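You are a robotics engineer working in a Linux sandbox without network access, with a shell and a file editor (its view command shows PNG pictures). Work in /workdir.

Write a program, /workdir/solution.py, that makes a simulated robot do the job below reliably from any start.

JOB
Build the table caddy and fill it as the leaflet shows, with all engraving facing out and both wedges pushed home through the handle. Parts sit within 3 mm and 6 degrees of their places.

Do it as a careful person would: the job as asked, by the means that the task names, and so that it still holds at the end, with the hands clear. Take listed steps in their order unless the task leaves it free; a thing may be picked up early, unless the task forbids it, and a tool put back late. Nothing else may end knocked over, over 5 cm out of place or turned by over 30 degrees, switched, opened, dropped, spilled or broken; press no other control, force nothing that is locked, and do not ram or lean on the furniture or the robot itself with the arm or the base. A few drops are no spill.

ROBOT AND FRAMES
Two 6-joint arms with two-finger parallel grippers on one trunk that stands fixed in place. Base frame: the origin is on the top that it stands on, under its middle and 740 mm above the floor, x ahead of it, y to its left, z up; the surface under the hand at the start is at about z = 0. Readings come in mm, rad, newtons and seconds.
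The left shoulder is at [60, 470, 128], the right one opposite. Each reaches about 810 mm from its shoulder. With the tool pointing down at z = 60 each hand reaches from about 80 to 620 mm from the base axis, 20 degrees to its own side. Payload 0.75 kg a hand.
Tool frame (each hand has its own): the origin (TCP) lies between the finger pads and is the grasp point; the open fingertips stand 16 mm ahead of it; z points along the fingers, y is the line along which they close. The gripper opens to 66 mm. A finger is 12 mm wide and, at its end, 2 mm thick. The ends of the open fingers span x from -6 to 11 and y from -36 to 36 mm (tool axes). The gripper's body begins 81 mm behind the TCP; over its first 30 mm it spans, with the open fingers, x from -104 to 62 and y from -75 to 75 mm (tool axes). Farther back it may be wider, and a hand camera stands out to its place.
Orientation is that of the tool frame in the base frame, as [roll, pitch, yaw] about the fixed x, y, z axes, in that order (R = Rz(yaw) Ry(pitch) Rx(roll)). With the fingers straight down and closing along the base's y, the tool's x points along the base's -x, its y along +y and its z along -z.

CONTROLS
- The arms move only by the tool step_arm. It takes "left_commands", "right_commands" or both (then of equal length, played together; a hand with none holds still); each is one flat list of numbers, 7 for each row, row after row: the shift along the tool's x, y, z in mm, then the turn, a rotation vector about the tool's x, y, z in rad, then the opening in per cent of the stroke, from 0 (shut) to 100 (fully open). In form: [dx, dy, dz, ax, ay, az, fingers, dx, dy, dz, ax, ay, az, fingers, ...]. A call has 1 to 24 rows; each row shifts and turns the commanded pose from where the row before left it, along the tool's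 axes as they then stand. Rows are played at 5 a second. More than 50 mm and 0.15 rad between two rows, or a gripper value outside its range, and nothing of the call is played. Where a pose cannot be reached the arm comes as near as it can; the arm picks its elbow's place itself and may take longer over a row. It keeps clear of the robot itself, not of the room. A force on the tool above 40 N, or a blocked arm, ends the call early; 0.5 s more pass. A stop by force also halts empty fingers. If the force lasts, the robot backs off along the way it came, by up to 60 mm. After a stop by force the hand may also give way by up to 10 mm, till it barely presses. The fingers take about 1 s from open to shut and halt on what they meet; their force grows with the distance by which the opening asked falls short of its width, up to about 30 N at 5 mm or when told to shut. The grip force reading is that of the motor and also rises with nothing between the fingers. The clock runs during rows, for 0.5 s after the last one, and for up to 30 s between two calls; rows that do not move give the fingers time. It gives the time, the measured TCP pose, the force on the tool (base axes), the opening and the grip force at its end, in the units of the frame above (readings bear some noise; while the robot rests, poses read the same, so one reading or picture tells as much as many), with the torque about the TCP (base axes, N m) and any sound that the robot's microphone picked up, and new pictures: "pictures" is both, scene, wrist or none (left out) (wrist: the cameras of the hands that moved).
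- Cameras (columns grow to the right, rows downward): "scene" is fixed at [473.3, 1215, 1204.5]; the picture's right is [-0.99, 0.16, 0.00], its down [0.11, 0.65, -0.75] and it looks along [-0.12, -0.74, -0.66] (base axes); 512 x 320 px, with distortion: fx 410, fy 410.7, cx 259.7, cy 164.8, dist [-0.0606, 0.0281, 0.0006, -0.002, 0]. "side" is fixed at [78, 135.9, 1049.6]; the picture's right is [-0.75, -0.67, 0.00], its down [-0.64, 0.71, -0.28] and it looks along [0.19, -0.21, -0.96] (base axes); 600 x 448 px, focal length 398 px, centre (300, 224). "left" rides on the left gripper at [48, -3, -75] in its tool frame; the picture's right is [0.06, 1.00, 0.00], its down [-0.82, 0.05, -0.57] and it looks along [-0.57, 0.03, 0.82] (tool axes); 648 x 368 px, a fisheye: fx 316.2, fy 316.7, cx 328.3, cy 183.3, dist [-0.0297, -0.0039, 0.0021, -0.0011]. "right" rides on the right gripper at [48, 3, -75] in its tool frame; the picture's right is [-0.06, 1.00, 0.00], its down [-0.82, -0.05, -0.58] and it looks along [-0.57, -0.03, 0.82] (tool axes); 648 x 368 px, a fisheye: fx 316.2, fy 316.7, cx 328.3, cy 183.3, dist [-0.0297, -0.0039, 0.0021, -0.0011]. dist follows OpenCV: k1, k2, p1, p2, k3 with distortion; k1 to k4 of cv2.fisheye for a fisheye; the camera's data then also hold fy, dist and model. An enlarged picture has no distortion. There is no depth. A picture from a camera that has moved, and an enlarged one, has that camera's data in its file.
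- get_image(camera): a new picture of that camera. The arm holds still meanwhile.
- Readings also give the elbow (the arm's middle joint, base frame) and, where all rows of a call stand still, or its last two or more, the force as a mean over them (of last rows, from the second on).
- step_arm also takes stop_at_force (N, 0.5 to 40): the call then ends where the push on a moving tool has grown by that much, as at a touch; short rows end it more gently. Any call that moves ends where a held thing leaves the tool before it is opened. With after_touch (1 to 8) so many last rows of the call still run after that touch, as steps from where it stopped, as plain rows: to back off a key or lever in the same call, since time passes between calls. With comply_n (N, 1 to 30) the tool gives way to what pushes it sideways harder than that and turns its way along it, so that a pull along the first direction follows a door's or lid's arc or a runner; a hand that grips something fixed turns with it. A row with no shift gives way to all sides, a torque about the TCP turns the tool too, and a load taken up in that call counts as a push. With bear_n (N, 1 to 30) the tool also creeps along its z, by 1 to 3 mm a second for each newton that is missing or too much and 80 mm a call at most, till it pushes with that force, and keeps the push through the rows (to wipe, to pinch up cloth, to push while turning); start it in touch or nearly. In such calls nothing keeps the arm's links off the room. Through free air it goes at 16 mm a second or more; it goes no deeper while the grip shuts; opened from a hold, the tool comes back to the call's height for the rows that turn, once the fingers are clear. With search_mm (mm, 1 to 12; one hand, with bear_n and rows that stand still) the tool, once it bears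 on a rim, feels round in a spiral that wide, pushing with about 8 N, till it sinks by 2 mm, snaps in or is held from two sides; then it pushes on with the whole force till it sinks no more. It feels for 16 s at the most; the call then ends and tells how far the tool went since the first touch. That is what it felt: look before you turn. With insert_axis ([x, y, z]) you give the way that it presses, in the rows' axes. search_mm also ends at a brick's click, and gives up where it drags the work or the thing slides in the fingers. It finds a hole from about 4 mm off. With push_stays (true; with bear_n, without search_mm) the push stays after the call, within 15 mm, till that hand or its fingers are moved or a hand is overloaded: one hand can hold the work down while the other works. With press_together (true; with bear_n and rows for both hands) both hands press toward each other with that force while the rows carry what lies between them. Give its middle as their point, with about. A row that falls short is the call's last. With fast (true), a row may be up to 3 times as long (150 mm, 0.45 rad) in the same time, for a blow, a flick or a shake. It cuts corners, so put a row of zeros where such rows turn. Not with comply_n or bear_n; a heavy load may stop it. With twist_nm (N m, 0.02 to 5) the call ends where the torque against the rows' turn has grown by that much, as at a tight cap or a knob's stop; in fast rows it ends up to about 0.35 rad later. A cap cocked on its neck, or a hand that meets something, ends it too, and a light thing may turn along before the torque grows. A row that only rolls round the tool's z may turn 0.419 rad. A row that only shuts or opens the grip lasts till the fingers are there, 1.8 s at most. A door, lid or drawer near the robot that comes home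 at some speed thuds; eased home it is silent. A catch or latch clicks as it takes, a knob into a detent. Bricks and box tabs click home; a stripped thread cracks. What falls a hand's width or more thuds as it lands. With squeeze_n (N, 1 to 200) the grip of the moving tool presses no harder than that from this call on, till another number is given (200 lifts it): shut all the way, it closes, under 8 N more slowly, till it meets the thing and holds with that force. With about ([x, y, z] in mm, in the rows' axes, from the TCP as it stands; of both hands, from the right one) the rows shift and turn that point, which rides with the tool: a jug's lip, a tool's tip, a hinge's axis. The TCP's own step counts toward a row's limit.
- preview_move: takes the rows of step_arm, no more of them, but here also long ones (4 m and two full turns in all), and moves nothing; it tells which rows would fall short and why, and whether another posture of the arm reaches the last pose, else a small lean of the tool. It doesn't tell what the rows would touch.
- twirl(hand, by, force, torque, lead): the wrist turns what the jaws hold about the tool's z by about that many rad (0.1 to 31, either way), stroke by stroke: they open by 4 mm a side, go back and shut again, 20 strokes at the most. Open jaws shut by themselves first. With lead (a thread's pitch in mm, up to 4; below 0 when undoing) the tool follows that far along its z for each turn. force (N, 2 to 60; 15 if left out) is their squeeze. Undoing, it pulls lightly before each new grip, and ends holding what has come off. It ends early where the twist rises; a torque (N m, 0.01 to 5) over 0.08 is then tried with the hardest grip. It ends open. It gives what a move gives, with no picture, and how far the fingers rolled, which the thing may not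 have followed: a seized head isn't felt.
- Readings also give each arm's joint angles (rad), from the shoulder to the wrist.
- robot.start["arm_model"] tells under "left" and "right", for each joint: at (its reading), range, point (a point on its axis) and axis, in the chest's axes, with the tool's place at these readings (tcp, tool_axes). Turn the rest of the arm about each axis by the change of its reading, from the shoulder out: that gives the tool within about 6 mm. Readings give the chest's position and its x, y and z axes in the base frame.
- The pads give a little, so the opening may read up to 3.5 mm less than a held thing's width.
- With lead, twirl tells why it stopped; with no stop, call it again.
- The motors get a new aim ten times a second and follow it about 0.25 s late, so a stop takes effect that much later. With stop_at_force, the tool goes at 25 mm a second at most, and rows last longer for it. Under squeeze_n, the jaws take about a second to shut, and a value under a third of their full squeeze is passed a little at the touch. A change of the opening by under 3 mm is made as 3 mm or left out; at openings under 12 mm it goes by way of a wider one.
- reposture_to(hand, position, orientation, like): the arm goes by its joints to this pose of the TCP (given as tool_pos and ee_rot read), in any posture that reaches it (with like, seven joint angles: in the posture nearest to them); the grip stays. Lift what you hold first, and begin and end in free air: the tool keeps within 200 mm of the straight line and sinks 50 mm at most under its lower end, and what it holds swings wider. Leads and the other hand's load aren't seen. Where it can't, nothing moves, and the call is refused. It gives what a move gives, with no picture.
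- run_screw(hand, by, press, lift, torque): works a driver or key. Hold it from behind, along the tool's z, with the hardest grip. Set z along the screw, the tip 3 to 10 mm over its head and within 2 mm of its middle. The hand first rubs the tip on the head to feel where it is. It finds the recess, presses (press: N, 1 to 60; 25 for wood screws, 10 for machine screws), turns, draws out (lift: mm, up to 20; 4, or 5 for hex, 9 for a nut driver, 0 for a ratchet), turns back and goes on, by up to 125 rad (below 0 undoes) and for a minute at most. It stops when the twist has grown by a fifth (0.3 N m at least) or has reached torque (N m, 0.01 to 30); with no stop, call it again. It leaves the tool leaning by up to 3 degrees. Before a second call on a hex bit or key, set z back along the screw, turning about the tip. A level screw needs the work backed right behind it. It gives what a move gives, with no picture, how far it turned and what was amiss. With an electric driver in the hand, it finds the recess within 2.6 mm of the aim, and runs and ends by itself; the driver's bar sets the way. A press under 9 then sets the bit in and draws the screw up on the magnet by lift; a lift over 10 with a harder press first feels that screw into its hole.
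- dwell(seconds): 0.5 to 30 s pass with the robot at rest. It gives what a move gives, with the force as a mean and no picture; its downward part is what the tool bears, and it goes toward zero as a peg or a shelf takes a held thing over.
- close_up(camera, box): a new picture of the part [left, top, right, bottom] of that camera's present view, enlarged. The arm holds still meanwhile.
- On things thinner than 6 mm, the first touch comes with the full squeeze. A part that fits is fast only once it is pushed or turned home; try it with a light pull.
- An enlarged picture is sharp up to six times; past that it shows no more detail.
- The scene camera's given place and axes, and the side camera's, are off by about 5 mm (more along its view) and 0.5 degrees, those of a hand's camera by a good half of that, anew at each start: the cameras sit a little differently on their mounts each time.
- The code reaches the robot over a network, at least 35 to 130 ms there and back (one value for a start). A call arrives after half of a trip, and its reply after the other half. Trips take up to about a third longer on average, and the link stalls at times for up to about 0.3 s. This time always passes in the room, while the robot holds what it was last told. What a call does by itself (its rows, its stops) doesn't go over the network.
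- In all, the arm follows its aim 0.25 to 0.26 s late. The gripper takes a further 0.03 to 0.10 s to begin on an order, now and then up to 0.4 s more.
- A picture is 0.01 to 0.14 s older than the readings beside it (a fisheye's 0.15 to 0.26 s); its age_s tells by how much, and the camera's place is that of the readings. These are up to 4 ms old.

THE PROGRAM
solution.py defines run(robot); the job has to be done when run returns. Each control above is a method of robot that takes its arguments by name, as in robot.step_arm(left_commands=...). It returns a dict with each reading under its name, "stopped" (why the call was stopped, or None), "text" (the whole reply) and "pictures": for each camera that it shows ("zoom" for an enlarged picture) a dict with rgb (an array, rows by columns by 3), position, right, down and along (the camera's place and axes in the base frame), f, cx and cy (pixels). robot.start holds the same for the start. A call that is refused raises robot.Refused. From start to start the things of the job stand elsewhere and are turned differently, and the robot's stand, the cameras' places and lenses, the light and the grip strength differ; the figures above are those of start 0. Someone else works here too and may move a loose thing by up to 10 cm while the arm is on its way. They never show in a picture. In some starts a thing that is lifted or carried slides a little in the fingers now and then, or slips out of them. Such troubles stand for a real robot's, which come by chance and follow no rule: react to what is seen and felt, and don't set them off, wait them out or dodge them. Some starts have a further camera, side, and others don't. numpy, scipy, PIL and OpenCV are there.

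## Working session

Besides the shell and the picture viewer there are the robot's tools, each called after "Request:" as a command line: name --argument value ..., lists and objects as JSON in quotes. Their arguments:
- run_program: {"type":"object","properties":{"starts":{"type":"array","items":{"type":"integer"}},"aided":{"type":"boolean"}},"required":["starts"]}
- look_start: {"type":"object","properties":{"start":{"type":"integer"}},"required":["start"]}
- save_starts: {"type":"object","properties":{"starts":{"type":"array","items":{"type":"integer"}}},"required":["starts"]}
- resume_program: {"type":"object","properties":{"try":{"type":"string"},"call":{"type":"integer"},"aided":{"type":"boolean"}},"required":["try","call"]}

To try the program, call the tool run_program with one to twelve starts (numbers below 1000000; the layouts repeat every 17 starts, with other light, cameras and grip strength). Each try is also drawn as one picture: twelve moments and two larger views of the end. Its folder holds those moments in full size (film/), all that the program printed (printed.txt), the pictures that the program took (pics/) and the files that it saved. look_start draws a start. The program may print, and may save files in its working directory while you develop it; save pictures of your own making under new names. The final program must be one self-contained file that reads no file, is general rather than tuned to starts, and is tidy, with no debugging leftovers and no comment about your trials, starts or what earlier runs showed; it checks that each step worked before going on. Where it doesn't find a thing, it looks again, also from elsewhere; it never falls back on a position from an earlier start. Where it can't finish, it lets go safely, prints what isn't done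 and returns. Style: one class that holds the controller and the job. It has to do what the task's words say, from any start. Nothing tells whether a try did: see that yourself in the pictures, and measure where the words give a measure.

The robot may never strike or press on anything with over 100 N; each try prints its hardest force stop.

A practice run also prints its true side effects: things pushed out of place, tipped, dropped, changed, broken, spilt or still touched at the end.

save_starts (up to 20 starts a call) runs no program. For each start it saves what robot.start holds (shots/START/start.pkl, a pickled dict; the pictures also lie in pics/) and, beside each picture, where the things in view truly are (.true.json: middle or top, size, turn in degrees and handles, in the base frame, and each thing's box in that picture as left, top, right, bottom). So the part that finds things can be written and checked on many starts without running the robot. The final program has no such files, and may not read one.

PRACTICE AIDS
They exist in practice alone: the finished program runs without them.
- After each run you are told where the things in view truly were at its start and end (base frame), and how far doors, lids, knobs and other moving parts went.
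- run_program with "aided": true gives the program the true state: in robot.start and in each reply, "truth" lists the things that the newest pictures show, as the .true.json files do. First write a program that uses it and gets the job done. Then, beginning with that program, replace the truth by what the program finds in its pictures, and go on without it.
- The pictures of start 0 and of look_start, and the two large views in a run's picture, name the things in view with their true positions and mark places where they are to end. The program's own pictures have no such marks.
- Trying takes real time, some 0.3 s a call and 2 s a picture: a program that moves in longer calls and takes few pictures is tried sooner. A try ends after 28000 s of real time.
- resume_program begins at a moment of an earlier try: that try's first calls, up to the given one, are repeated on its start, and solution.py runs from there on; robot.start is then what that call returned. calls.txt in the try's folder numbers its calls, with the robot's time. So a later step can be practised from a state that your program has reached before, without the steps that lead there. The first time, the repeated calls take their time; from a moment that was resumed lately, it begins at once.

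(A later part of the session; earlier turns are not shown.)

View /workdir/v/a.png

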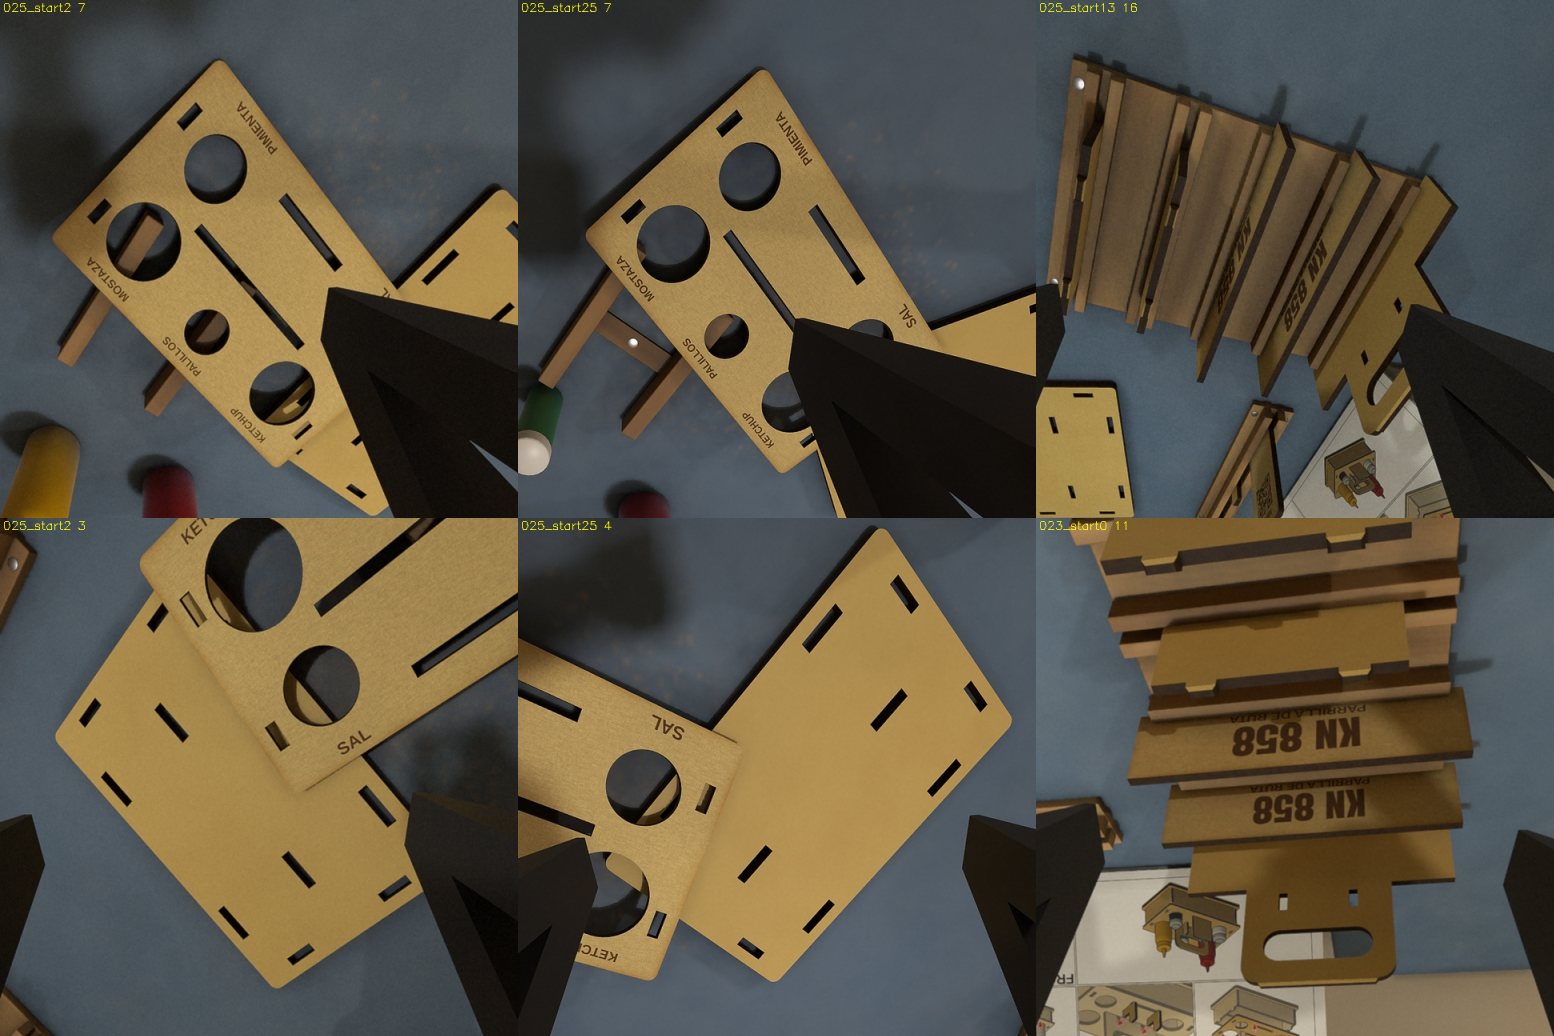

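```bash
cd /workdir && wc -l src/*.py && cat src/a_*.py src/b_*.py src/b2_*.py
```

```text
  212 src/a_geometry.py
   84 src/b2_models.py
  110 src/b_shapes.py
  110 src/c_pictures.py
  253 src/d_estimate.py
  219 src/e_motion.py
   95 src/f_handling.py
    3 src/z_run.py
 1086 total
"""Builds the table caddy and fills it.

The hand cameras fit outline models of the parts to their pictures. One Kalman filter holds the
poses of all things together with the calibration of both arms, so that every picture also tells
where the fingers truly are. Lengths are in mm, poses are 4 x 4 matrices, and a twist is a shift
followed by a rotation vector.
"""
import itertools
from types import SimpleNamespace as Record

import cv2
import numpy as np
from scipy.linalg import block_diag
from scipy.sparse.csgraph import dijkstra
from scipy.spatial import ConvexHull
from scipy.spatial.transform import Rotation

DEG = np.pi / 180


# ---------------------------------------------------------------- poses

def rot(vector):
    return cv2.Rodrigues(np.array(vector, float))[0]


def rotvec(R):
    axis = np.array([R[2, 1] - R[1, 2], R[0, 2] - R[2, 0], R[1, 0] - R[0, 1]]) / 2
    sine, cosine = np.linalg.norm(axis), (np.trace(R) - 1) / 2
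    if cosine < -0.99:
        return Rotation.from_matrix(R).as_rotvec()
    return axis * np.arctan2(sine, cosine) / max(sine, 1e-12)


def pose(R=None, p=(0, 0, 0)):
    T = np.eye(4)
    T[:3, 3] = p
    if R is not None:
        T[:3, :3] = R
    return T


def shift(x=0.0, y=0.0, z=0.0):
    return pose(None, (x, y, z))


def turn(axis, degrees):
    return pose(rot(np.eye(3)["xyz".index(axis)] * degrees * DEG))


def inv(T):
    return pose(T[:3, :3].T, -T[:3, :3].T @ T[:3, 3])


def apply(T, points):
    return np.asarray(points, float) @ T[:3, :3].T + T[:3, 3]


def screw(twist):
    return pose(rot(twist[3:]), rot(twist[3:] / 2) @ twist[:3])


def gap(A, B):
    """The step from pose A to pose B, in A's axes."""
    D = inv(A) @ B
    return np.r_[D[:3, 3], rotvec(D[:3, :3])]


def span(A, B):
    """How far apart two poses are, counting a turn by the way it moves a hand's length."""
    step = gap(A, B)
    return np.linalg.norm(step[:3]) + 150 * np.linalg.norm(step[3:])


def blend(A, B, share):
    step = gap(A, B) * share
    return A @ pose(rot(step[3:]), step[:3])


def adjoint(T):
    R, (x, y, z) = T[:3, :3], T[:3, 3]
    A = np.zeros((6, 6))
    A[:3, :3] = A[3:, 3:] = R
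    A[:3, 3:] = np.array([[0, -z, y], [z, 0, -x], [-y, x, 0]]) @ R
    return A


def unit(v):
    return v / (np.linalg.norm(v, axis=-1, keepdims=True) + 1e-12)


def heading(v):
    return np.arctan2(v[1], v[0]) / DEG


DOWN = turn("y", 180)
UPRIGHT = turn("x", 90)


# ---------------------------------------------------------------- convex solids

def corners(x0, x1, y0, y1, z0, z1):
    return list(itertools.product((x0, x1), (y0, y1), (z0, z1)))


def solid(points, step=8.0):
    """A convex solid: ten bounding planes, and points along its edges."""
    points = np.unique(np.array(points, float), axis=0)
    planes = np.unique(np.round(ConvexHull(points).equations, 6) + 0.0, axis=0)
    on = np.abs(points @ planes[:, :3].T + planes[:, 3]) < 1e-2
    rim = [np.linspace(points[i], points[j], int(np.linalg.norm(points[i] - points[j]) / step) + 2)
           for i, j in itertools.combinations(range(len(points)), 2) if (on[i] & on[j]).sum() >= 2]
    return Record(planes=np.resize(planes, (10, 4)), points=np.unique(np.vstack(rim), axis=0))


def block(*limits, step=8.0):
    return solid(corners(*limits), step)


def column(radius, z0, z1, top=None):
    angles = np.arange(8) * 45 * DEG
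    return solid([(1.04 * r * np.cos(a), 1.04 * r * np.sin(a), z)
                  for r, z in ((radius, z0), (top or radius, z1)) for a in angles])


def placed(T, solids):
    """The planes of solids that stand at T, as an array of solids by planes by 4."""
    return np.array([s.planes for s in solids]) @ inv(T)


def distances(planes, points):
    """How far each point lies outside the nearest solid."""
    flat = planes.reshape(-1, 4).astype(np.float32)
    heights = flat[:, :3] @ points.T.astype(np.float32) + flat[:, 3:]
    return heights.reshape(len(planes), 10, -1).max(1).min(0)


def blocked(planes, eye, points, margin):
    """Which points are hidden from the eye by a solid."""
    start = (planes[..., :3] @ eye + planes[..., 3] - margin)[..., None]
    end = planes[..., :3] @ points.T + planes[..., 3:] - margin
    near = ~((start > 0) & (end > 0)).any(1).all(1)
    start, end = start[near], end[near]
    where = start / np.where(np.abs(start - end) < 1e-9, 1e-9, start - end)
    enter = np.where(start > end, where, 0).max(1)
    leave = np.where(start < end, where, 1).min(1)
    return (enter < leave).any(0)


# ---------------------------------------------------------------- the arms

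HANDS = ("left", "right")
OTHER = {"left": "right", "right": "left"}
SHOULDER = {"left": np.array([60.0, 470, 128]), "right": np.array([60.0, -470, 128])}
ELBOW, FOREARM, TOOL = np.array([59.55, 0, 300]), 300.0, 199.7
JOINT_LOW = np.array([-2.6, -1.3, 0.42, -2.3, 0.25, -3.0])
JOINT_HIGH = np.array([2.6, 1.18, 2.9, 2.3, 2.15, 3.0])
STROKE = 66.0
TIP = 16.0

FINGER = solid(corners(-3.5, 8.5, 0, 2, TIP, TIP) + corners(-26, 32, 5, 29, -40, -58), 4.0)
PALM = [block(-22, 27, -75, 75, -96, -72), block(-20, 25, -48, 48, -73, -56),
        block(-108, -55, -27, 27, -137, -86), block(42, 64, -13, 13, -98, -76),
        block(-60, 27, -35, 35, -205, -96, step=20)]
UPPER_ARM = [block(-35, 80, -45, 45, 60, 335, step=40)]
LOWER_ARM = [block(-32, 32, -38, 38, -30, FOREARM + 25, step=25)]


def arm_frames(hand, q):
    """The frames of the six joints and of the tool."""
    frames, T = [], pose(None, SHOULDER[hand])
    links = (0, 0, ELBOW, (0, 0, FOREARM), 0, 0)
    for angle, axis, link in zip(q, (2, 1, 1, 2, 1, 2), links):
        T = T @ pose(rot(np.eye(3)[axis] * angle), link)
        frames.append(T)
    return frames + [T @ shift(z=TOOL)]


def arm_joints(hand, T):
    """The joint angles for a tool pose, with the elbow up and the wrist bent forward."""
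    x, y, z = T[:3, 3] - TOOL * T[:3, 2] - SHOULDER[hand]
    upper, crook = np.linalg.norm(ELBOW), np.arctan2(ELBOW[0], ELBOW[2])
    cosine = (x * x + y * y + z * z - upper ** 2 - FOREARM ** 2) / (2 * upper * FOREARM)
    bend = np.arccos(np.clip(cosine, -1, 1))
    waist = np.arctan2(y, x)
    lean = (np.arctan2(np.hypot(x, y), z) - crook
            - np.arctan2(FOREARM * np.sin(bend), upper + FOREARM * np.cos(bend)))
    M = (rot((0, 0, waist)) @ rot((0, lean + bend + crook, 0))).T @ T[:3, :3]
    return np.array([waist, lean, bend + crook, np.arctan2(M[1, 2], M[0, 2]),
                     np.arccos(np.clip(M[2, 2], -1, 1)), np.arctan2(M[2, 1], -M[2, 0])])


def joint_twists(frames):
    """The tool's twist about the base's origin for a turn of each joint."""
    axes = np.array([T[:3, k] for T, k in zip(frames, (2, 1, 1, 2, 1, 2))])
    return np.vstack([np.cross([T[:3, 3] for T in frames[:6]], axes).T, axes.T])


def joint_loads(frames, twists):
    """The moment of the arm's weight about each joint, in kg m."""
    masses = np.array([apply(frames[1], ELBOW / 2), apply(frames[2], (0, 0, FOREARM / 2)),
                       apply(frames[6], (-10, 0, -110))])
    rise = twists[2] + masses[:, 1:2] * twists[3] - masses[:, 0:1] * twists[4]
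    carried = np.array([[1, 1, 0, 0, 0, 0], [1, 1, 1, 0, 0, 0], [1, 1, 1, 1, 1, 1]])
    return -0.8 * (rise * carried).sum(0) / 1000


def finger_frames(tool, opening):
    mirror = np.diag([1.0, -1, 1, 1])
    return [tool @ shift(y=opening / 2), tool @ mirror @ shift(y=opening / 2)]


# ---------------------------------------------------------------- the things

THICK = 5.6
BASE_THICK, BASE_TOP = 10.2, 10.5
WALL = 50.0


def arc(x, y, radius, start, end, count=7):
    angles = np.linspace(start, end, count) * DEG
    return list(zip(x + radius * np.cos(angles), y + radius * np.sin(angles)))


def slot(x, y, width, height):
    return [(x + sx * width / 2, y + sy * height / 2) for sx, sy in ((-1, -1), (1, -1), (1, 1), (-1, 1))]


def hole(x, y, diameter):
    return arc(x, y, diameter / 2, 0, 350, 36)


def tab(x, width, y, length):
    side = np.sign(length) * width / 2
    return [(x + side, y), (x + side, y + length), (x - side, y + length), (x - side, y)]


def mirrored(half):
    return half + [(-x, y) for x, y in half[::-1]]


def plate(outline, holes=(), boxes=None, sharp=(-999, 999), thick=THICK):
    """A flat part in its x-y plane. Its edges are bevelled, and so left out, beyond `sharp` in y."""
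    loops = [np.array(outline, float)] + [np.array(h, float)[::-1] for h in holes]
    low, high = loops[0].min(0), loops[0].max(0)
    mask = np.zeros(((high - low + 16) * 2).astype(int)[::-1], np.uint8)
    cv2.fillPoly(mask, [np.round((loop - low + 8) * 32).astype(np.int32) for loop in loops], 1, shift=4)
    depth = (cv2.distanceTransform(mask, cv2.DIST_L2, 3) - cv2.distanceTransform(1 - mask, cv2.DIST_L2, 3)) / 2
    points, normals = [], []
    for loop in loops:
        for a, b in zip(loop, np.roll(loop, -1, 0)):
            length = np.linalg.norm(b - a)
            count = max(1, int(length / 2.5)) if length > 1.2 else 0
            for p in a + (np.arange(count)[:, None] + 0.5) / max(count, 1) * (b - a):
                if sharp[0] < p[1] < sharp[1]:
                    points.append((*p, 0))
                    normals.append(((b - a)[1] / length, (a - b)[0] / length, 0))
    boxes = boxes or [(low[0], high[0], low[1], high[1])]
    return Record(flat=True, points=np.array(points), normals=np.array(normals), depth=depth, low=low, high=high,
                  thick=thick, middle=np.r_[(low + high) / 2, 0],
                  solids=[block(*b, -thick / 2, thick / 2, step=6.0) for b in boxes])


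def inside(shape, xy):
    """How deep points lie inside a plate's outline."""
    index = np.clip(np.round((xy - shape.low + 8) * 2).astype(int), 0, np.array(shape.depth.shape[::-1]) - 1)
    return shape.depth[index[..., 1], index[..., 0]]


def plate_cuts(shape, eye, points, margin):
    """Which sight lines meet a plate before their point, and which meet it behind."""
    rays = points - eye
    before, behind = np.zeros((2, len(points)), bool)
    for z in (-shape.thick / 2, shape.thick / 2):
        where = (z - eye[2]) / np.where(np.abs(rays[:, 2]) < 1e-9, 1e-9, rays[:, 2])
        met = (where > 0) & (inside(shape, eye[:2] + where[:, None] * rays[:, :2]) > -margin)
        before |= met & (where < 0.998)
        behind |= met & (where >= 0.998)
    return before, behind


FACE_ON_RIM, FACE_ON_GROUND, RIM_ON_GROUND, CONTOUR = range(4)


def plate_edges(shape, eye):
    """The edges that the eye sees: points, tangents, outward directions and kinds."""
    P, N = shape.points, shape.normals
    tangents = np.cross((0, 0, 1), N)
    up = np.array([0, 0, np.copysign(1, eye[2])])
    face, back = P + up * shape.thick / 2, P - up * shape.thick / 2
    rim = ((eye - P) * N).sum(1) > 0
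    if abs(eye[2]) < 0.1 * np.linalg.norm(eye - shape.middle):
        probe = P[:, None, :2] + unit(eye - P)[:, None, :2] * np.arange(3, 150, 6)[:, None]
        rim &= (inside(shape, probe) < 0).all(1) & ((unit(eye - P) * N).sum(1) > 0.3)
        outward = np.repeat([up, -up], rim.sum(), 0)
        return (np.vstack([face[rim], back[rim]]), np.vstack([tangents[rim]] * 2), outward,
                np.full(len(outward), RIM_ON_GROUND))
    share = (face[:, 2] - eye[2]) / (back[:, 2] - eye[2])
    clear = rim & (inside(shape, eye[:2] + share[:, None] * (back - eye)[:, :2]) < -0.8)
    return (np.vstack([face, back[clear]]), np.vstack([tangents, tangents[clear]]), np.vstack([N, N[clear]]),
            np.r_[np.where(clear, FACE_ON_RIM, FACE_ON_GROUND), np.full(clear.sum(), RIM_ON_GROUND)])


BOARD = [p for k, (x, y) in enumerate(((101, 61), (-101, 61), (-101, -61), (101, -61)))
         for p in arc(x, y, 5, 90 * k, 90 * k + 90)]
BASE = plate(BOARD, [slot(x, y, 24.5, 5.85) for x in (-55, 55) for y in (-56, 0, 56)]
             + [slot(x, y, 5.85, 18.5) for x in (-96, 96) for y in (-35, 35)], thick=BASE_THICK)
DECK = plate(BOARD, [slot(x, y, 6.1, 14.6) for x in (-96, 96) for y in (-35, 35)]
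             + [slot(0, 0, 100.7, 6.25), slot(0, -47, 56.5, 6.7), hole(0, 37, 29)]
             + [hole(x, y, d) for x in (-66, 66) for y, d in ((-28, 36.3), (28.5, 44.3))])
HANDLE = plate(mirrored(tab(55, 24, 0, -8) + [(92.45, 0), (92.45, WALL), (49.9, WALL)] + arc(35.9, 109, 14, 0, 90)
                        + [(35.9, 125)]),
               [arc(24.5, 95.8, 11.5, -90, 90, 9) + arc(-24.5, 95.8, 11.5, 90, 270, 9)]
               + [slot(x, 61.6, 6.1, 13.6) for x in (-24, 24)],
               [(-92.45, 92.45, -8, WALL), (-50, 50, WALL, 125)], (-5.5, 122.5))
LONG_WALL = plate(mirrored(tab(55, 24, 0, -8) + [(92.45, 0), (92.45, WALL)]), sharp=(-5.5, 999))
END_WALL = plate(mirrored(tab(35, 18, 0, -8) + [(58.9, 0), (58.9, WALL)] + tab(35, 14, WALL, 6)),
                 sharp=(-5.5, 53.5))
PLAQUE = plate(mirrored([(27.5, 0)] + arc(22.5, 107, 5, 0, 90)), sharp=(2.5, 999))
WEDGE = plate([(-16, 0), (20, 0), (20, 11.5), (0, 13), (0, 32), (-16, 32)], boxes=[(-16, 0, 0, 32), (0, 20, 0, 13)])


def turned(profile, colour, grip):
    """A round thing standing on its origin, from (radius, bottom, top) sections."""
    height = profile[-1][2]
    return Record(flat=False, profile=profile, colour=colour, grip=grip, radius=profile[0][0], height=height,
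                  middle=np.array([0, 0, height / 2]), solids=[column(*section) for section in profile])


def round_edges(shape, eye):
    """The outline of a round thing as the eye sees it, in the form of plate_edges."""
    bearing, away = np.arctan2(eye[1], eye[0]), np.hypot(eye[0], eye[1])
    points, tangents, outward = [], [], []
    for radius, bottom, top in shape.profile[:2]:
        half = np.arccos(min(radius / away, 1))
        for angle in (bearing - half, bearing + half) if half > 0.5 else ():
            for z in np.arange(bottom + 4, top - 2, 2.0):
                outward.append((np.cos(angle), np.sin(angle), 0))
                points.append((radius * np.cos(angle), radius * np.sin(angle), z))
                tangents.append((0, 0, 1))
    for (radius, bottom, top), far in zip(shape.profile[:2], (False, True)):
        for angle in bearing + np.pi * far + np.linspace(-1.1, 1.1, 18) if eye[2] > top + 10 else ():
            outward.append((np.cos(angle), np.sin(angle), 0))
            points.append(((radius - 0.7) * np.cos(angle), (radius - 0.7) * np.sin(angle), top - 0.7 if far else 0.7))
            tangents.append((-np.sin(angle), np.cos(angle), 0))
    return (*(np.reshape(a, (-1, 3)) for a in (points, tangents, outward)), np.full(len(points), CONTOUR))


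def fixture(*solids):
    return Record(flat=False, profile=None, solids=list(solids))


BOTTLE = [(21, 0, 102), (18, 104, 120), (6, 120, 146)]
SHAKER = [(17, 0, 72), (16, 72, 85), (11, 85, 88)]
SHAPES = {
    "base": BASE, "deck": DECK, "handle": HANDLE, "plaque": PLAQUE,
    "first end wall": END_WALL, "second end wall": END_WALL,
    "first long wall": LONG_WALL, "second long wall": LONG_WALL,
    "first wedge": WEDGE, "second wedge": WEDGE,
    "ketchup": turned(BOTTLE, None, 92), "mustard": turned(BOTTLE, None, 92),
    "salt": turned(SHAKER, None, 74), "pepper": turned(SHAKER, None, 74),
    "toothpicks": turned([(13.5, 0, 72), (13.5, 72, 87)], None, 74),
    "racks": fixture(block(-135, 135, -85, 85, 0, 24), block(70, 120, -370, -160, 0, 8),
                     block(83, 107, -370, -160, 0, 24), block(-92, 22, -574, -496, 0, 19)),
    "walls": fixture(block(380, 900, -1500, 900, 0, 900, step=4000), block(-900, 900, -1500, -875, 0, 900, step=4000)),
    "leaflet": fixture(solid([(x, y, z) for x, z in ((-98, 0), (98, 0), (0, 268)) for y in (-211, 211)])),
}
ROOM = [block(-2000, 2000, -2000, 2000, -100, 0, step=4000), block(-150, 48, -48, 48, 0, 900, step=4000)]
STANDS = [placed(shift(*SHOULDER[hand][:2]), [column(100, 0, 40)]) for hand in HANDS]

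# Where each part stands in the racks, and where it belongs on the base.
IN_RACK = {name: shift(x, y, z) @ turn("z", -90) @ UPRIGHT for name, (x, y, z) in {
    "handle": (110, 0, 16), "first end wall": (-110, 0, 16), "second end wall": (-55, 0, 16),
    "first long wall": (0, 0, 16), "second long wall": (55, 0, 16),
    "first wedge": (95, -345, 8), "second wedge": (95, -280, 8), "plaque": (95, -195, 8)}.items()}
TOP = shift(z=BASE_THICK / 2)
ON_BASE = {
    "handle": TOP @ UPRIGHT,
    "first end wall": TOP @ shift(x=-96) @ turn("z", 90) @ UPRIGHT,
    "second end wall": TOP @ shift(x=96) @ turn("z", 90) @ UPRIGHT,
    "first long wall": TOP @ shift(y=56) @ turn("z", 180) @ UPRIGHT,
    "second long wall": TOP @ shift(y=-56) @ UPRIGHT,
    "deck": TOP @ shift(z=WALL + THICK / 2),
    "first wedge": TOP @ shift(-24, -THICK / 2, WALL + THICK) @ turn("z", 90) @ UPRIGHT,
    "second wedge": TOP @ shift(24, -THICK / 2, WALL + THICK) @ turn("z", 90) @ UPRIGHT,
    "salt": TOP @ shift(-66, -28), "pepper": TOP @ shift(66, -28), "toothpicks": TOP @ shift(0, 37),
    "ketchup": TOP @ shift(-66, 28.5), "mustard": TOP @ shift(66, 28.5),
    "plaque": TOP @ shift(y=-47) @ UPRIGHT,
}
SITE = shift(230, 0, BASE_TOP - BASE_THICK / 2) @ turn("z", 180)


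def spread(*values):
    """Three lengths in mm and three angles in degrees."""
    return np.array(values) * [1, 1, 1, DEG, DEG, DEG]


PLAY = spread(0.5, 0.5, 0.5, 0.12, 0.12, 0.12)
SIGHT = spread(0.06, 0.06, 0.8, 0.25, 0.25, 0.04)
TRUST = np.array([1.0, 0.7, 0.3, 0.5])
LEVERS = np.array([550, 550, 400, 220, 220, 110])
RUN_UP = np.array([1.0, -1.8, -1.5, -1.4, 1.4, 1.6]) * DEG
PARKED = {hand: shift(260, 330 * side, 300) @ turn("z", -30 * side) @ DOWN for hand, side in zip(HANDS, (1, -1))}
MARGIN, ARM_MARGIN = 20.0, 10.0
```

```bash
cd /workdir && cat src/c_*.py src/d_*.py
```

```text
# ---------------------------------------------------------------- pictures

def camera_pose(picture):
    axes = np.array([picture["right"], picture["down"], picture["along"]], float).T
    return pose(Rotation.from_matrix(axes).as_matrix(), picture["position"])


def make_lens(picture):
    return Record(focal=np.array([picture["f"], picture.get("fy", picture["f"])]),
                  centre=np.array([picture["cx"], picture["cy"]]) - 0.5, size=np.array(picture["rgb"].shape[1::-1]),
                  fisheye=picture["dist"] if picture.get("model") == "fisheye" else None)


def make_view(picture, hand):
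    rgb = picture["rgb"].astype(np.float32)
    rgb, linear = (cv2.GaussianBlur(image, (0, 0), 0.7) for image in (rgb, (rgb / 255) ** 2.2))
    return Record(hand=hand, rgb=rgb, linear=linear, edges=None, **vars(make_lens(picture)))


def project(view, points):
    """Pixels of points given in the camera's frame."""
    x, y, z = points[..., 0], points[..., 1], points[..., 2]
    if view.fisheye is None:
        scale = 1 / np.maximum(z, 1e-3)
    else:
        radius = np.hypot(x, y) + 1e-9
        angle, k = np.arctan2(radius, z), view.fisheye
        square = np.minimum(angle * angle, 2.0)
        scale = angle * (1 + square * (k[0] + square * (k[1] + square * (k[2] + square * k[3])))) / radius
    return np.stack([x * scale, y * scale], -1) * view.focal + view.centre


def in_frame(view, pixels, border=4):
    within = ((pixels > border) & (pixels < view.size - 1 - border)).all(-1)
    if view.fisheye is not None:
        within &= np.linalg.norm(pixels - view.centre, axis=-1) < 315
    return within


def sample(image, pixels):
    grid = pixels.astype(np.float32)
    return cv2.remap(image, grid[..., 0], grid[..., 1], cv2.INTER_LINEAR, borderMode=cv2.BORDER_REPLICATE)


def woodiness(rgb):
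    return rgb @ np.float32([0.55, 0.5, -0.8])


def edge_lines(view, points, tangents, outward):
    """Edge points in the camera's frame: their pixels, outward normals, and shift along these per mm."""
    pixels = project(view, points)
    slope = np.stack([(project(view, points + step) - pixels) * 100 for step in np.eye(3) / 100], -1)
    along = np.einsum("nij,nj->ni", slope, tangents)
    normals = unit(np.c_[along[:, 1], -along[:, 0]])
    gradients = np.einsum("ni,nij->nj", normals, slope)
    sign = np.where((gradients * outward).sum(1) < 0, -1, 1)[:, None]
    return pixels, normals * sign, gradients * sign


def seek_edges(view, pixels, normals, kinds, reach):
    """How far along its normal each edge lies in the picture, and how clear it is (0 to 1)."""
    steps = np.arange(-reach - 1.5, reach + 1.6, 0.5)
    rgb = sample(view.rgb, pixels[:, None] + steps[:, None] * normals[:, None])
    wood, light = woodiness(rgb), rgb.mean(2)
    kinds = kinds[:, None]
    change = np.where(kinds == RIM_ON_GROUND, light[:, 2:] - light[:, :-2], wood[:, :-2] - wood[:, 2:])
    if (kinds == CONTOUR).any():
        change = np.where(kinds == CONTOUR, np.linalg.norm(rgb[:, 2:] - rgb[:, :-2], axis=2) * 0.7, change)
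    middle, steps = change[:, 1:-1], steps[2:-2]
    contrast = np.minimum(middle / (light[:, 2:-2] + 25), 0.2)
    peak = (middle >= change[:, :-2]) & (middle > change[:, 2:]) & (middle > 3)
    score = np.where(peak, contrast, 0) * np.exp(-(steps / reach) ** 2)
    rows, best = np.arange(len(pixels)), score.argmax(1)
    offsets, fine = steps[best], np.arange(-2.5, 2.6, 0.5)
    for _ in range(2):
        linear = sample(view.linear, pixels[:, None] + (offsets[:, None] + fine)[..., None] * normals[:, None])
        rise = np.einsum("nkc,nc->nk", linear[:, 2:] - linear[:, :-2], linear[:, -2] - linear[:, 1])
        weights = np.maximum(rise, 0) ** 2 + 1e-20
        offsets = offsets + weights @ fine[1:-1] / weights.sum(1)
    return offsets, np.where(score[rows, best] > 0, np.clip(contrast[rows, best] / 0.08, 0, 1), 0)


def sight_noise(middle):
    """The covariance of the error that one picture makes in a thing's twist: most of it is in depth."""
    sight = unit(middle)
    frame = adjoint(pose(rot(np.cross((0, 0, 1), sight)), middle))
    return frame @ np.diag(SIGHT ** 2) @ frame.T


def edge_distances(view):
    """For 16 directions, each pixel's distance to an edge where wood ends in that direction."""
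    if view.edges is None:
        level = np.log(np.maximum(woodiness(view.rgb), 0) + 25)
        gx, gy = (cv2.Sobel(level, cv2.CV_32F, *d) for d in ((1, 0), (0, 1)))
        found = cv2.Canny((gx * 500).astype(np.int16), (gy * 500).astype(np.int16), 120, 240, L2gradient=True) > 0
        sector = np.arctan2(-gy[found], -gx[found]) * 8 / np.pi
        view.edges = np.empty((16, *found.shape), np.float32)
        for k in range(16):
            free = np.ones(found.shape, np.uint8)
            free[found] = np.abs((sector - k + 8) % 16 - 8) > 0.9
            view.edges[k] = cv2.distanceTransform(free, cv2.DIST_L2, 3)
    return view.edges


def lookup(image, view, pixels):
    """The image's value at each pixel, and nothing outside it."""
    index = np.clip(pixels + 0.5, 0, view.size - 1).astype(int)
    return image[index[..., 1], index[..., 0]] * ((pixels >= 0) & (pixels < view.size)).all(-1)


class CaddyJob:
    """The controller of both arms, and the job that it does."""

    def __init__(self, robot):
        self.robot = robot
        self.random = np.random.default_rng(0)
        self.things, self.slots = {}, {}
        self.state, self.cov = np.zeros(0), np.zeros((0, 0))
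        self.read, self.anchor, self.joints, self.loads, self.mount, self.lens = {}, {}, {}, {}, {}, {}
        self.opening = {hand: STROKE for hand in HANDS}
        self.trim = {hand: np.zeros(6) for hand in HANDS}
        for hand in HANDS:
            self.reserve(hand, [2.2 * DEG] * 6 + [0, 0.6 * DEG, 0.8 * DEG, 4 * DEG, 4 * DEG, 0])
            self.state[self.slots[hand]][6:] = np.array([0, 1, 0.6, 6, 6, 0]) * DEG
            self.reserve(hand + " play", PLAY)
        self.take(robot.start)
        self.aim = dict(self.read)
        for hand in HANDS:
            self.mount[hand] = inv(self.read[hand]) @ camera_pose(robot.start["pictures"][hand])
            self.lens[hand] = make_lens(robot.start["pictures"][hand])
            self.put(hand + " camera", self.mount[hand], spread(3, 3, 3, 0.3, 0.3, 0.3), hand)

    # ------------------------------------------------------------ the estimate

    def reserve(self, name, doubt):
        """Gives a name its own part of the state, or starts that part afresh."""
        if name not in self.slots:
            self.slots[name] = slice(len(self.state), len(self.state) + len(doubt))
            self.state, self.cov = np.pad(self.state, (0, len(doubt))), np.pad(self.cov, (0, len(doubt)))
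        part = self.slots[name]
        self.state[part] = self.cov[part] = self.cov[:, part] = 0
        self.cov[part, part] = np.diag(np.square(doubt))

    def put(self, name, T, doubt, parent=None):
        """Takes a thing to be at T in its parent's frame, give or take the doubt."""
        self.things[name] = Record(pose=T, parent=parent, shape=SHAPES.get(name))
        self.reserve(name, doubt)

    def relative(self, name, frame):
        return inv(self.where(frame)) @ self.where(name)

    def loosen(self, name, doubt):
        self.cov[self.slots[name], self.slots[name]] += np.diag(np.square(doubt))

    def take(self, reply):
        """Notes a reply's readings."""
        self.reply = reply
        for hand in HANDS:
            R = Rotation.from_euler("xyz", reply[hand + "_ee_rot"]).as_matrix()
            self.note(hand, pose(R, reply[hand + "_tool_pos"]))

    def note(self, hand, T, least=40.0):
        """Notes a tool's reading. What the calibration leaves unexplained fades as the arm moves."""
        moved = span(self.anchor.setdefault(hand, T), T)
        if moved > least:
            keep, part, self.anchor[hand] = min(np.exp(-moved / 200), 0.97), self.slots[hand + " play"], T
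            self.state[part] *= keep
            self.cov[part] *= keep
            self.cov[:, part] *= keep
            self.loosen(hand + " play", PLAY * np.sqrt(1 - keep ** 2))
        self.read[hand], self.joints[hand] = T, arm_joints(hand, T)
        frames = arm_frames(hand, self.joints[hand])
        self.loads[hand] = joint_loads(frames, joint_twists(frames))

    def true_joints(self, hand, state=None):
        errors = (self.state if state is None else state)[self.slots[hand]]
        return self.joints[hand] + errors[:6] + errors[6:] * self.loads[hand]

    def where(self, name, state=None):
        """The pose of a thing, or of a hand's tool."""
        state = self.state if state is None else state
        if name in HANDS:
            return arm_frames(name, self.true_joints(name, state))[-1] @ screw(state[self.slots[name + " play"]])
        thing = self.things[name]
        T = thing.pose @ screw(state[self.slots[name]])
        return self.where(thing.parent, state) @ T if thing.parent else T

    def sway(self, name, state):
        """How a thing's twist about the base's origin depends on the state."""
        if name in HANDS:
            slope, own = np.zeros((6, len(state))), name + " play"
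            twists = joint_twists(arm_frames(name, self.true_joints(name, state)))
            slope[:, self.slots[name]] = np.hstack([twists, twists * self.loads[name]])
        else:
            parent, own = self.things[name].parent, name
            slope = self.sway(parent, state) if parent else np.zeros((6, len(state)))
        slope[:, self.slots[own]] = adjoint(self.where(name, state))
        return slope

    def hand_planes(self, hand, state=None, fingers_only=False):
        frames = arm_frames(hand, self.true_joints(hand, state))
        tool = self.where(hand, state)
        parts = [placed(T, [FINGER]) for T in finger_frames(tool, self.reply[hand + "_opening"])]
        if not fingers_only:
            parts += [placed(tool, PALM), placed(frames[1], UPPER_ARM), placed(frames[2], LOWER_ARM)]
        return np.vstack(parts)

    def visible_edges(self, view, names, state):
        """For each thing, the edges that nothing hides, in the thing's own frame."""
        camera = self.where(view.hand + " camera", state)
        eye, shown = camera[:3, 3], {}
        poses = {name: self.where(name, state) for name, thing in self.things.items() if thing.shape}
        shapes = {name: self.things[name].shape for name in poses}
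        for name in names:
            shape, T = shapes[name], poses[name]
            edges = (plate_edges if shape.flat else round_edges)(shape, apply(inv(T), eye))
            points = apply(T, edges[0])
            local = apply(inv(camera), points)
            keep = np.flatnonzero((local[:, 2] > 20) & in_frame(view, project(view, local)))
            solids = [self.hand_planes(view.hand, state, True), self.hand_planes(OTHER[view.hand], state)]
            solids += [placed(poses[n], s.solids) for n, s in shapes.items() if n != name and not s.flat]
            if len(keep):
                keep = keep[~blocked(np.vstack(solids), eye, points[keep], 1.0)]
            if len(keep) and "racks" in poses:
                beyond = points[keep] + 3 * (points[keep] - eye)
                backed = blocked(placed(poses["racks"], shapes["racks"].solids), eye, beyond, 1.0)
                keep = keep[~backed | (edges[3][keep] != FACE_ON_GROUND)]
            for other, plate_shape in shapes.items():
                if other != name and plate_shape.flat and len(keep):
                    back = inv(poses[other])
                    before, behind = plate_cuts(plate_shape, apply(back, eye), apply(back, points[keep]), 0.5)
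                    keep = keep[~(before | behind & (edges[3][keep] == FACE_ON_GROUND))]
            if len(keep) >= 8:
                shown[name] = [column[keep] for column in edges]
        return shown

    def relate(self, view, shown, state):
        """The edges in the camera's frame, and how the things' twists there depend on the state."""
        camera = view.hand + " camera"
        back, own = inv(self.where(camera, state)), self.sway(camera, state)
        points, tangents, outward, slopes = [], [], [], []
        for name, (P, T, N, _) in shown.items():
            D = back @ self.where(name, state)
            points.append(apply(D, P))
            tangents.append(T @ D[:3, :3].T)
            outward.append(N @ D[:3, :3].T)
            slopes.append(adjoint(back) @ (self.sway(name, state) - own))
        owner = np.repeat(np.arange(len(shown)), [len(P) for P in points])
        kinds = np.concatenate([edges[3] for edges in shown.values()])
        return np.vstack(points), np.vstack(tangents), np.vstack(outward), kinds, owner, np.vstack(slopes)

    def rough_fit(self, view, names):
        """The likely state whose outlines lie nearest to the picture's edges, found by sampling."""
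        shown = self.visible_edges(view, names, self.state)
        if not shown:
            return self.state
        points, tangents, outward, kinds, owner, slopes = self.relate(view, shown, self.state)
        pick = np.flatnonzero(kinds <= FACE_ON_GROUND)
        if len(pick) < 8:
            return self.state
        pick = pick[::len(pick) // 120 + 1]
        points, owner = points[pick], owner[pick]
        normals = edge_lines(view, points, tangents[pick], outward[pick])[1]
        sectors = np.round(np.arctan2(normals[:, 1], normals[:, 0]) * 8 / np.pi).astype(int) % 16
        values, vectors = np.linalg.eigh(slopes @ self.cov @ slopes.T)
        basis = self.cov @ slopes.T @ vectors / np.sqrt(np.maximum(values, 1e-12))
        twists = (slopes @ basis).reshape(len(shown), 6, -1)[owner]
        moves = (twists[:, :3] + np.cross(twists[:, 3:], points[:, :, None], axis=1)).astype(np.float32)
        draws = self.random.normal(size=(3000, basis.shape[1]))
        for limit in np.array([14, 10, 7, 5, 3]) * max(1, view.focal[0] / 450):
            moved = points.astype(np.float32) + np.moveaxis(moves @ draws.T.astype(np.float32), 2, 0)
            index = np.clip(project(view, moved) + 0.5, 0, view.size - 1).astype(int)
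            cost = np.minimum(edge_distances(view)[sectors, index[..., 1], index[..., 0]], limit).mean(1) / limit
            elite = draws[np.argsort(cost + 0.002 * np.square(draws).sum(1))[:20]]
            parents = elite[self.random.integers(0, [[6], [20], [20]], (3, 800))]
            draws = np.vstack([elite, parents[0] + 0.6 * (parents[1] - parents[2])
                               + 0.01 * limit * self.random.normal(size=parents[0].shape)])
        return self.state + basis @ elite[0]

    def fit(self, view, names, rough=False):
        """Fits outlines to a picture. Gives the new state and covariance, and the share of edges found."""
        state = self.rough_fit(view, names) if rough else self.state
        first, slack = 7 * max(1, view.focal[0] / 450), {}
        for step, reach in enumerate((first, first * 0.7, first * 0.5, 2.5, 2.5)):
            if step % 2 == 0:
                shown = self.visible_edges(view, names, state)
                if not shown:
                    return Record(state=self.state, cov=self.cov, found=0, share={}, count={})
            points, tangents, outward, kinds, owner, slopes = self.relate(view, shown, state)
            extra = np.array([slack.get(name, np.zeros(6)) for name in shown])
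            points = points + extra[owner, :3] + np.cross(extra[owner, 3:], points)
            pixels, normals, gradients = edge_lines(view, points, tangents, outward)
            offsets, clarity = seek_edges(view, pixels, normals, kinds, reach)
            rows = np.zeros((len(points), len(slopes)))
            rows[np.arange(len(points))[:, None], 6 * owner[:, None] + np.arange(6)] = np.c_[
                gradients, np.cross(points, gradients)]
            scale = np.linalg.norm(gradients, axis=1)
            trust = clarity * TRUST[kinds] / (0.3 + 0.08 * scale ** 2)
            noise = block_diag(*(sight_noise(points[owner == k].mean(0)) for k in range(len(shown))))
            link = self.cov @ slopes.T
            prior, done, misses = slopes @ link + noise, slopes @ (state - self.state) + extra.ravel(), offsets
            for _ in range(4):
                weights = trust / (1 + (misses / (0.3 * reach + 0.1 * scale)) ** 2) ** 2
                information = rows.T @ (rows * weights[:, None])
                gain = np.linalg.inv(np.eye(len(slopes)) + information @ prior)
                pull = gain @ (rows.T @ (weights * offsets) + information @ done)
                misses = offsets - rows @ (prior @ pull - done)
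            state, slack = self.state + link @ pull, dict(zip(shown, (noise @ pull).reshape(-1, 6)))
        cov = self.cov - link @ gain @ information @ link.T
        found = (clarity > 0.3) & (np.abs(misses) < 0.8 + 0.25 * scale)
        return Record(state=state, cov=(cov + cov.T) / 2, found=found.sum(),
                      share={n: np.average(found[owner == k], weights=TRUST[kinds][owner == k])
                             for k, n in enumerate(shown)},
                      count={n: len(edges[0]) for n, edges in shown.items()})

    def snap(self, hand, points=None):
        """A picture from a hand's camera: the whole of it, or enlarged around some points."""
        if points is None:
            picture = self.robot.get_image(camera=hand)["pictures"][hand]
        else:
            whole = self.lens[hand]
            pixels = np.clip(project(whole, apply(inv(self.where(hand + " camera")), points)), 0, whole.size)
            low, high = pixels.min(0), pixels.max(0)
            half = np.clip((high - low).max() / 2 + 10, 60, whole.size[1] / 2)
            middle = np.clip((low + high) / 2, half, whole.size - half)
            box = np.r_[middle - half, middle + half].tolist()
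            picture = self.robot.close_up(camera=hand, box=box)["pictures"]["zoom"]
        self.note(hand, camera_pose(picture) @ inv(self.mount[hand]), 0.4)
        self.note(OTHER[hand], self.read[OTHER[hand]], 0.4)
        return make_view(picture, hand)

    def unrest(self, name):
        """How far a thing may have slid without notice, in its own frame."""
        parent = self.things[name].parent
        if not SHAPES[name].flat:
            return spread(2, 2, 5, 4, 4, 0) if parent in HANDS else spread(5, 5, 0, 0, 0, 0)
        if parent in HANDS:
            return spread(3, 1, 2, 3, 4, 1) if name == "deck" else spread(4, 5, 0.1, 0.2, 0.2, 4)
        return spread(1, 2, 0.5, 2, 0.3, 1) if parent else spread(5, 5, 0, 0, 0, 2)

    def match(self, view, names, rough=False):
        """Takes in what a picture shows of some things. Gives those that it truly shows."""
        names = [name for name in dict.fromkeys(names) if name in self.things]
        fit = self.fit(view, names, rough)
        for name in sorted(fit.share, key=lambda name: -fit.count[name]):
            if fit.share.get(name, 1) < 0.78 and fit.count[name] > 25:
                before = self.cov.copy()
                self.loosen(name, self.unrest(name))
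                again = self.fit(view, names, True)
                if again.share.get(name, 0) > max(fit.share[name] + 0.12, 0.6) and again.found > fit.found:
                    fit, rough = again, True
                else:
                    self.cov = before
        while min(fit.share.values(), default=1) < 0.55:
            names.remove(min(fit.share, key=fit.share.get))
            fit = self.fit(view, names, rough)
        self.state, self.cov = fit.state, fit.cov
        return set(fit.share)

    def outline(self, *names):
        """Points all round some things."""
        return np.vstack([apply(self.where(name), s.points) for name in names for s in SHAPES[name].solids])
```

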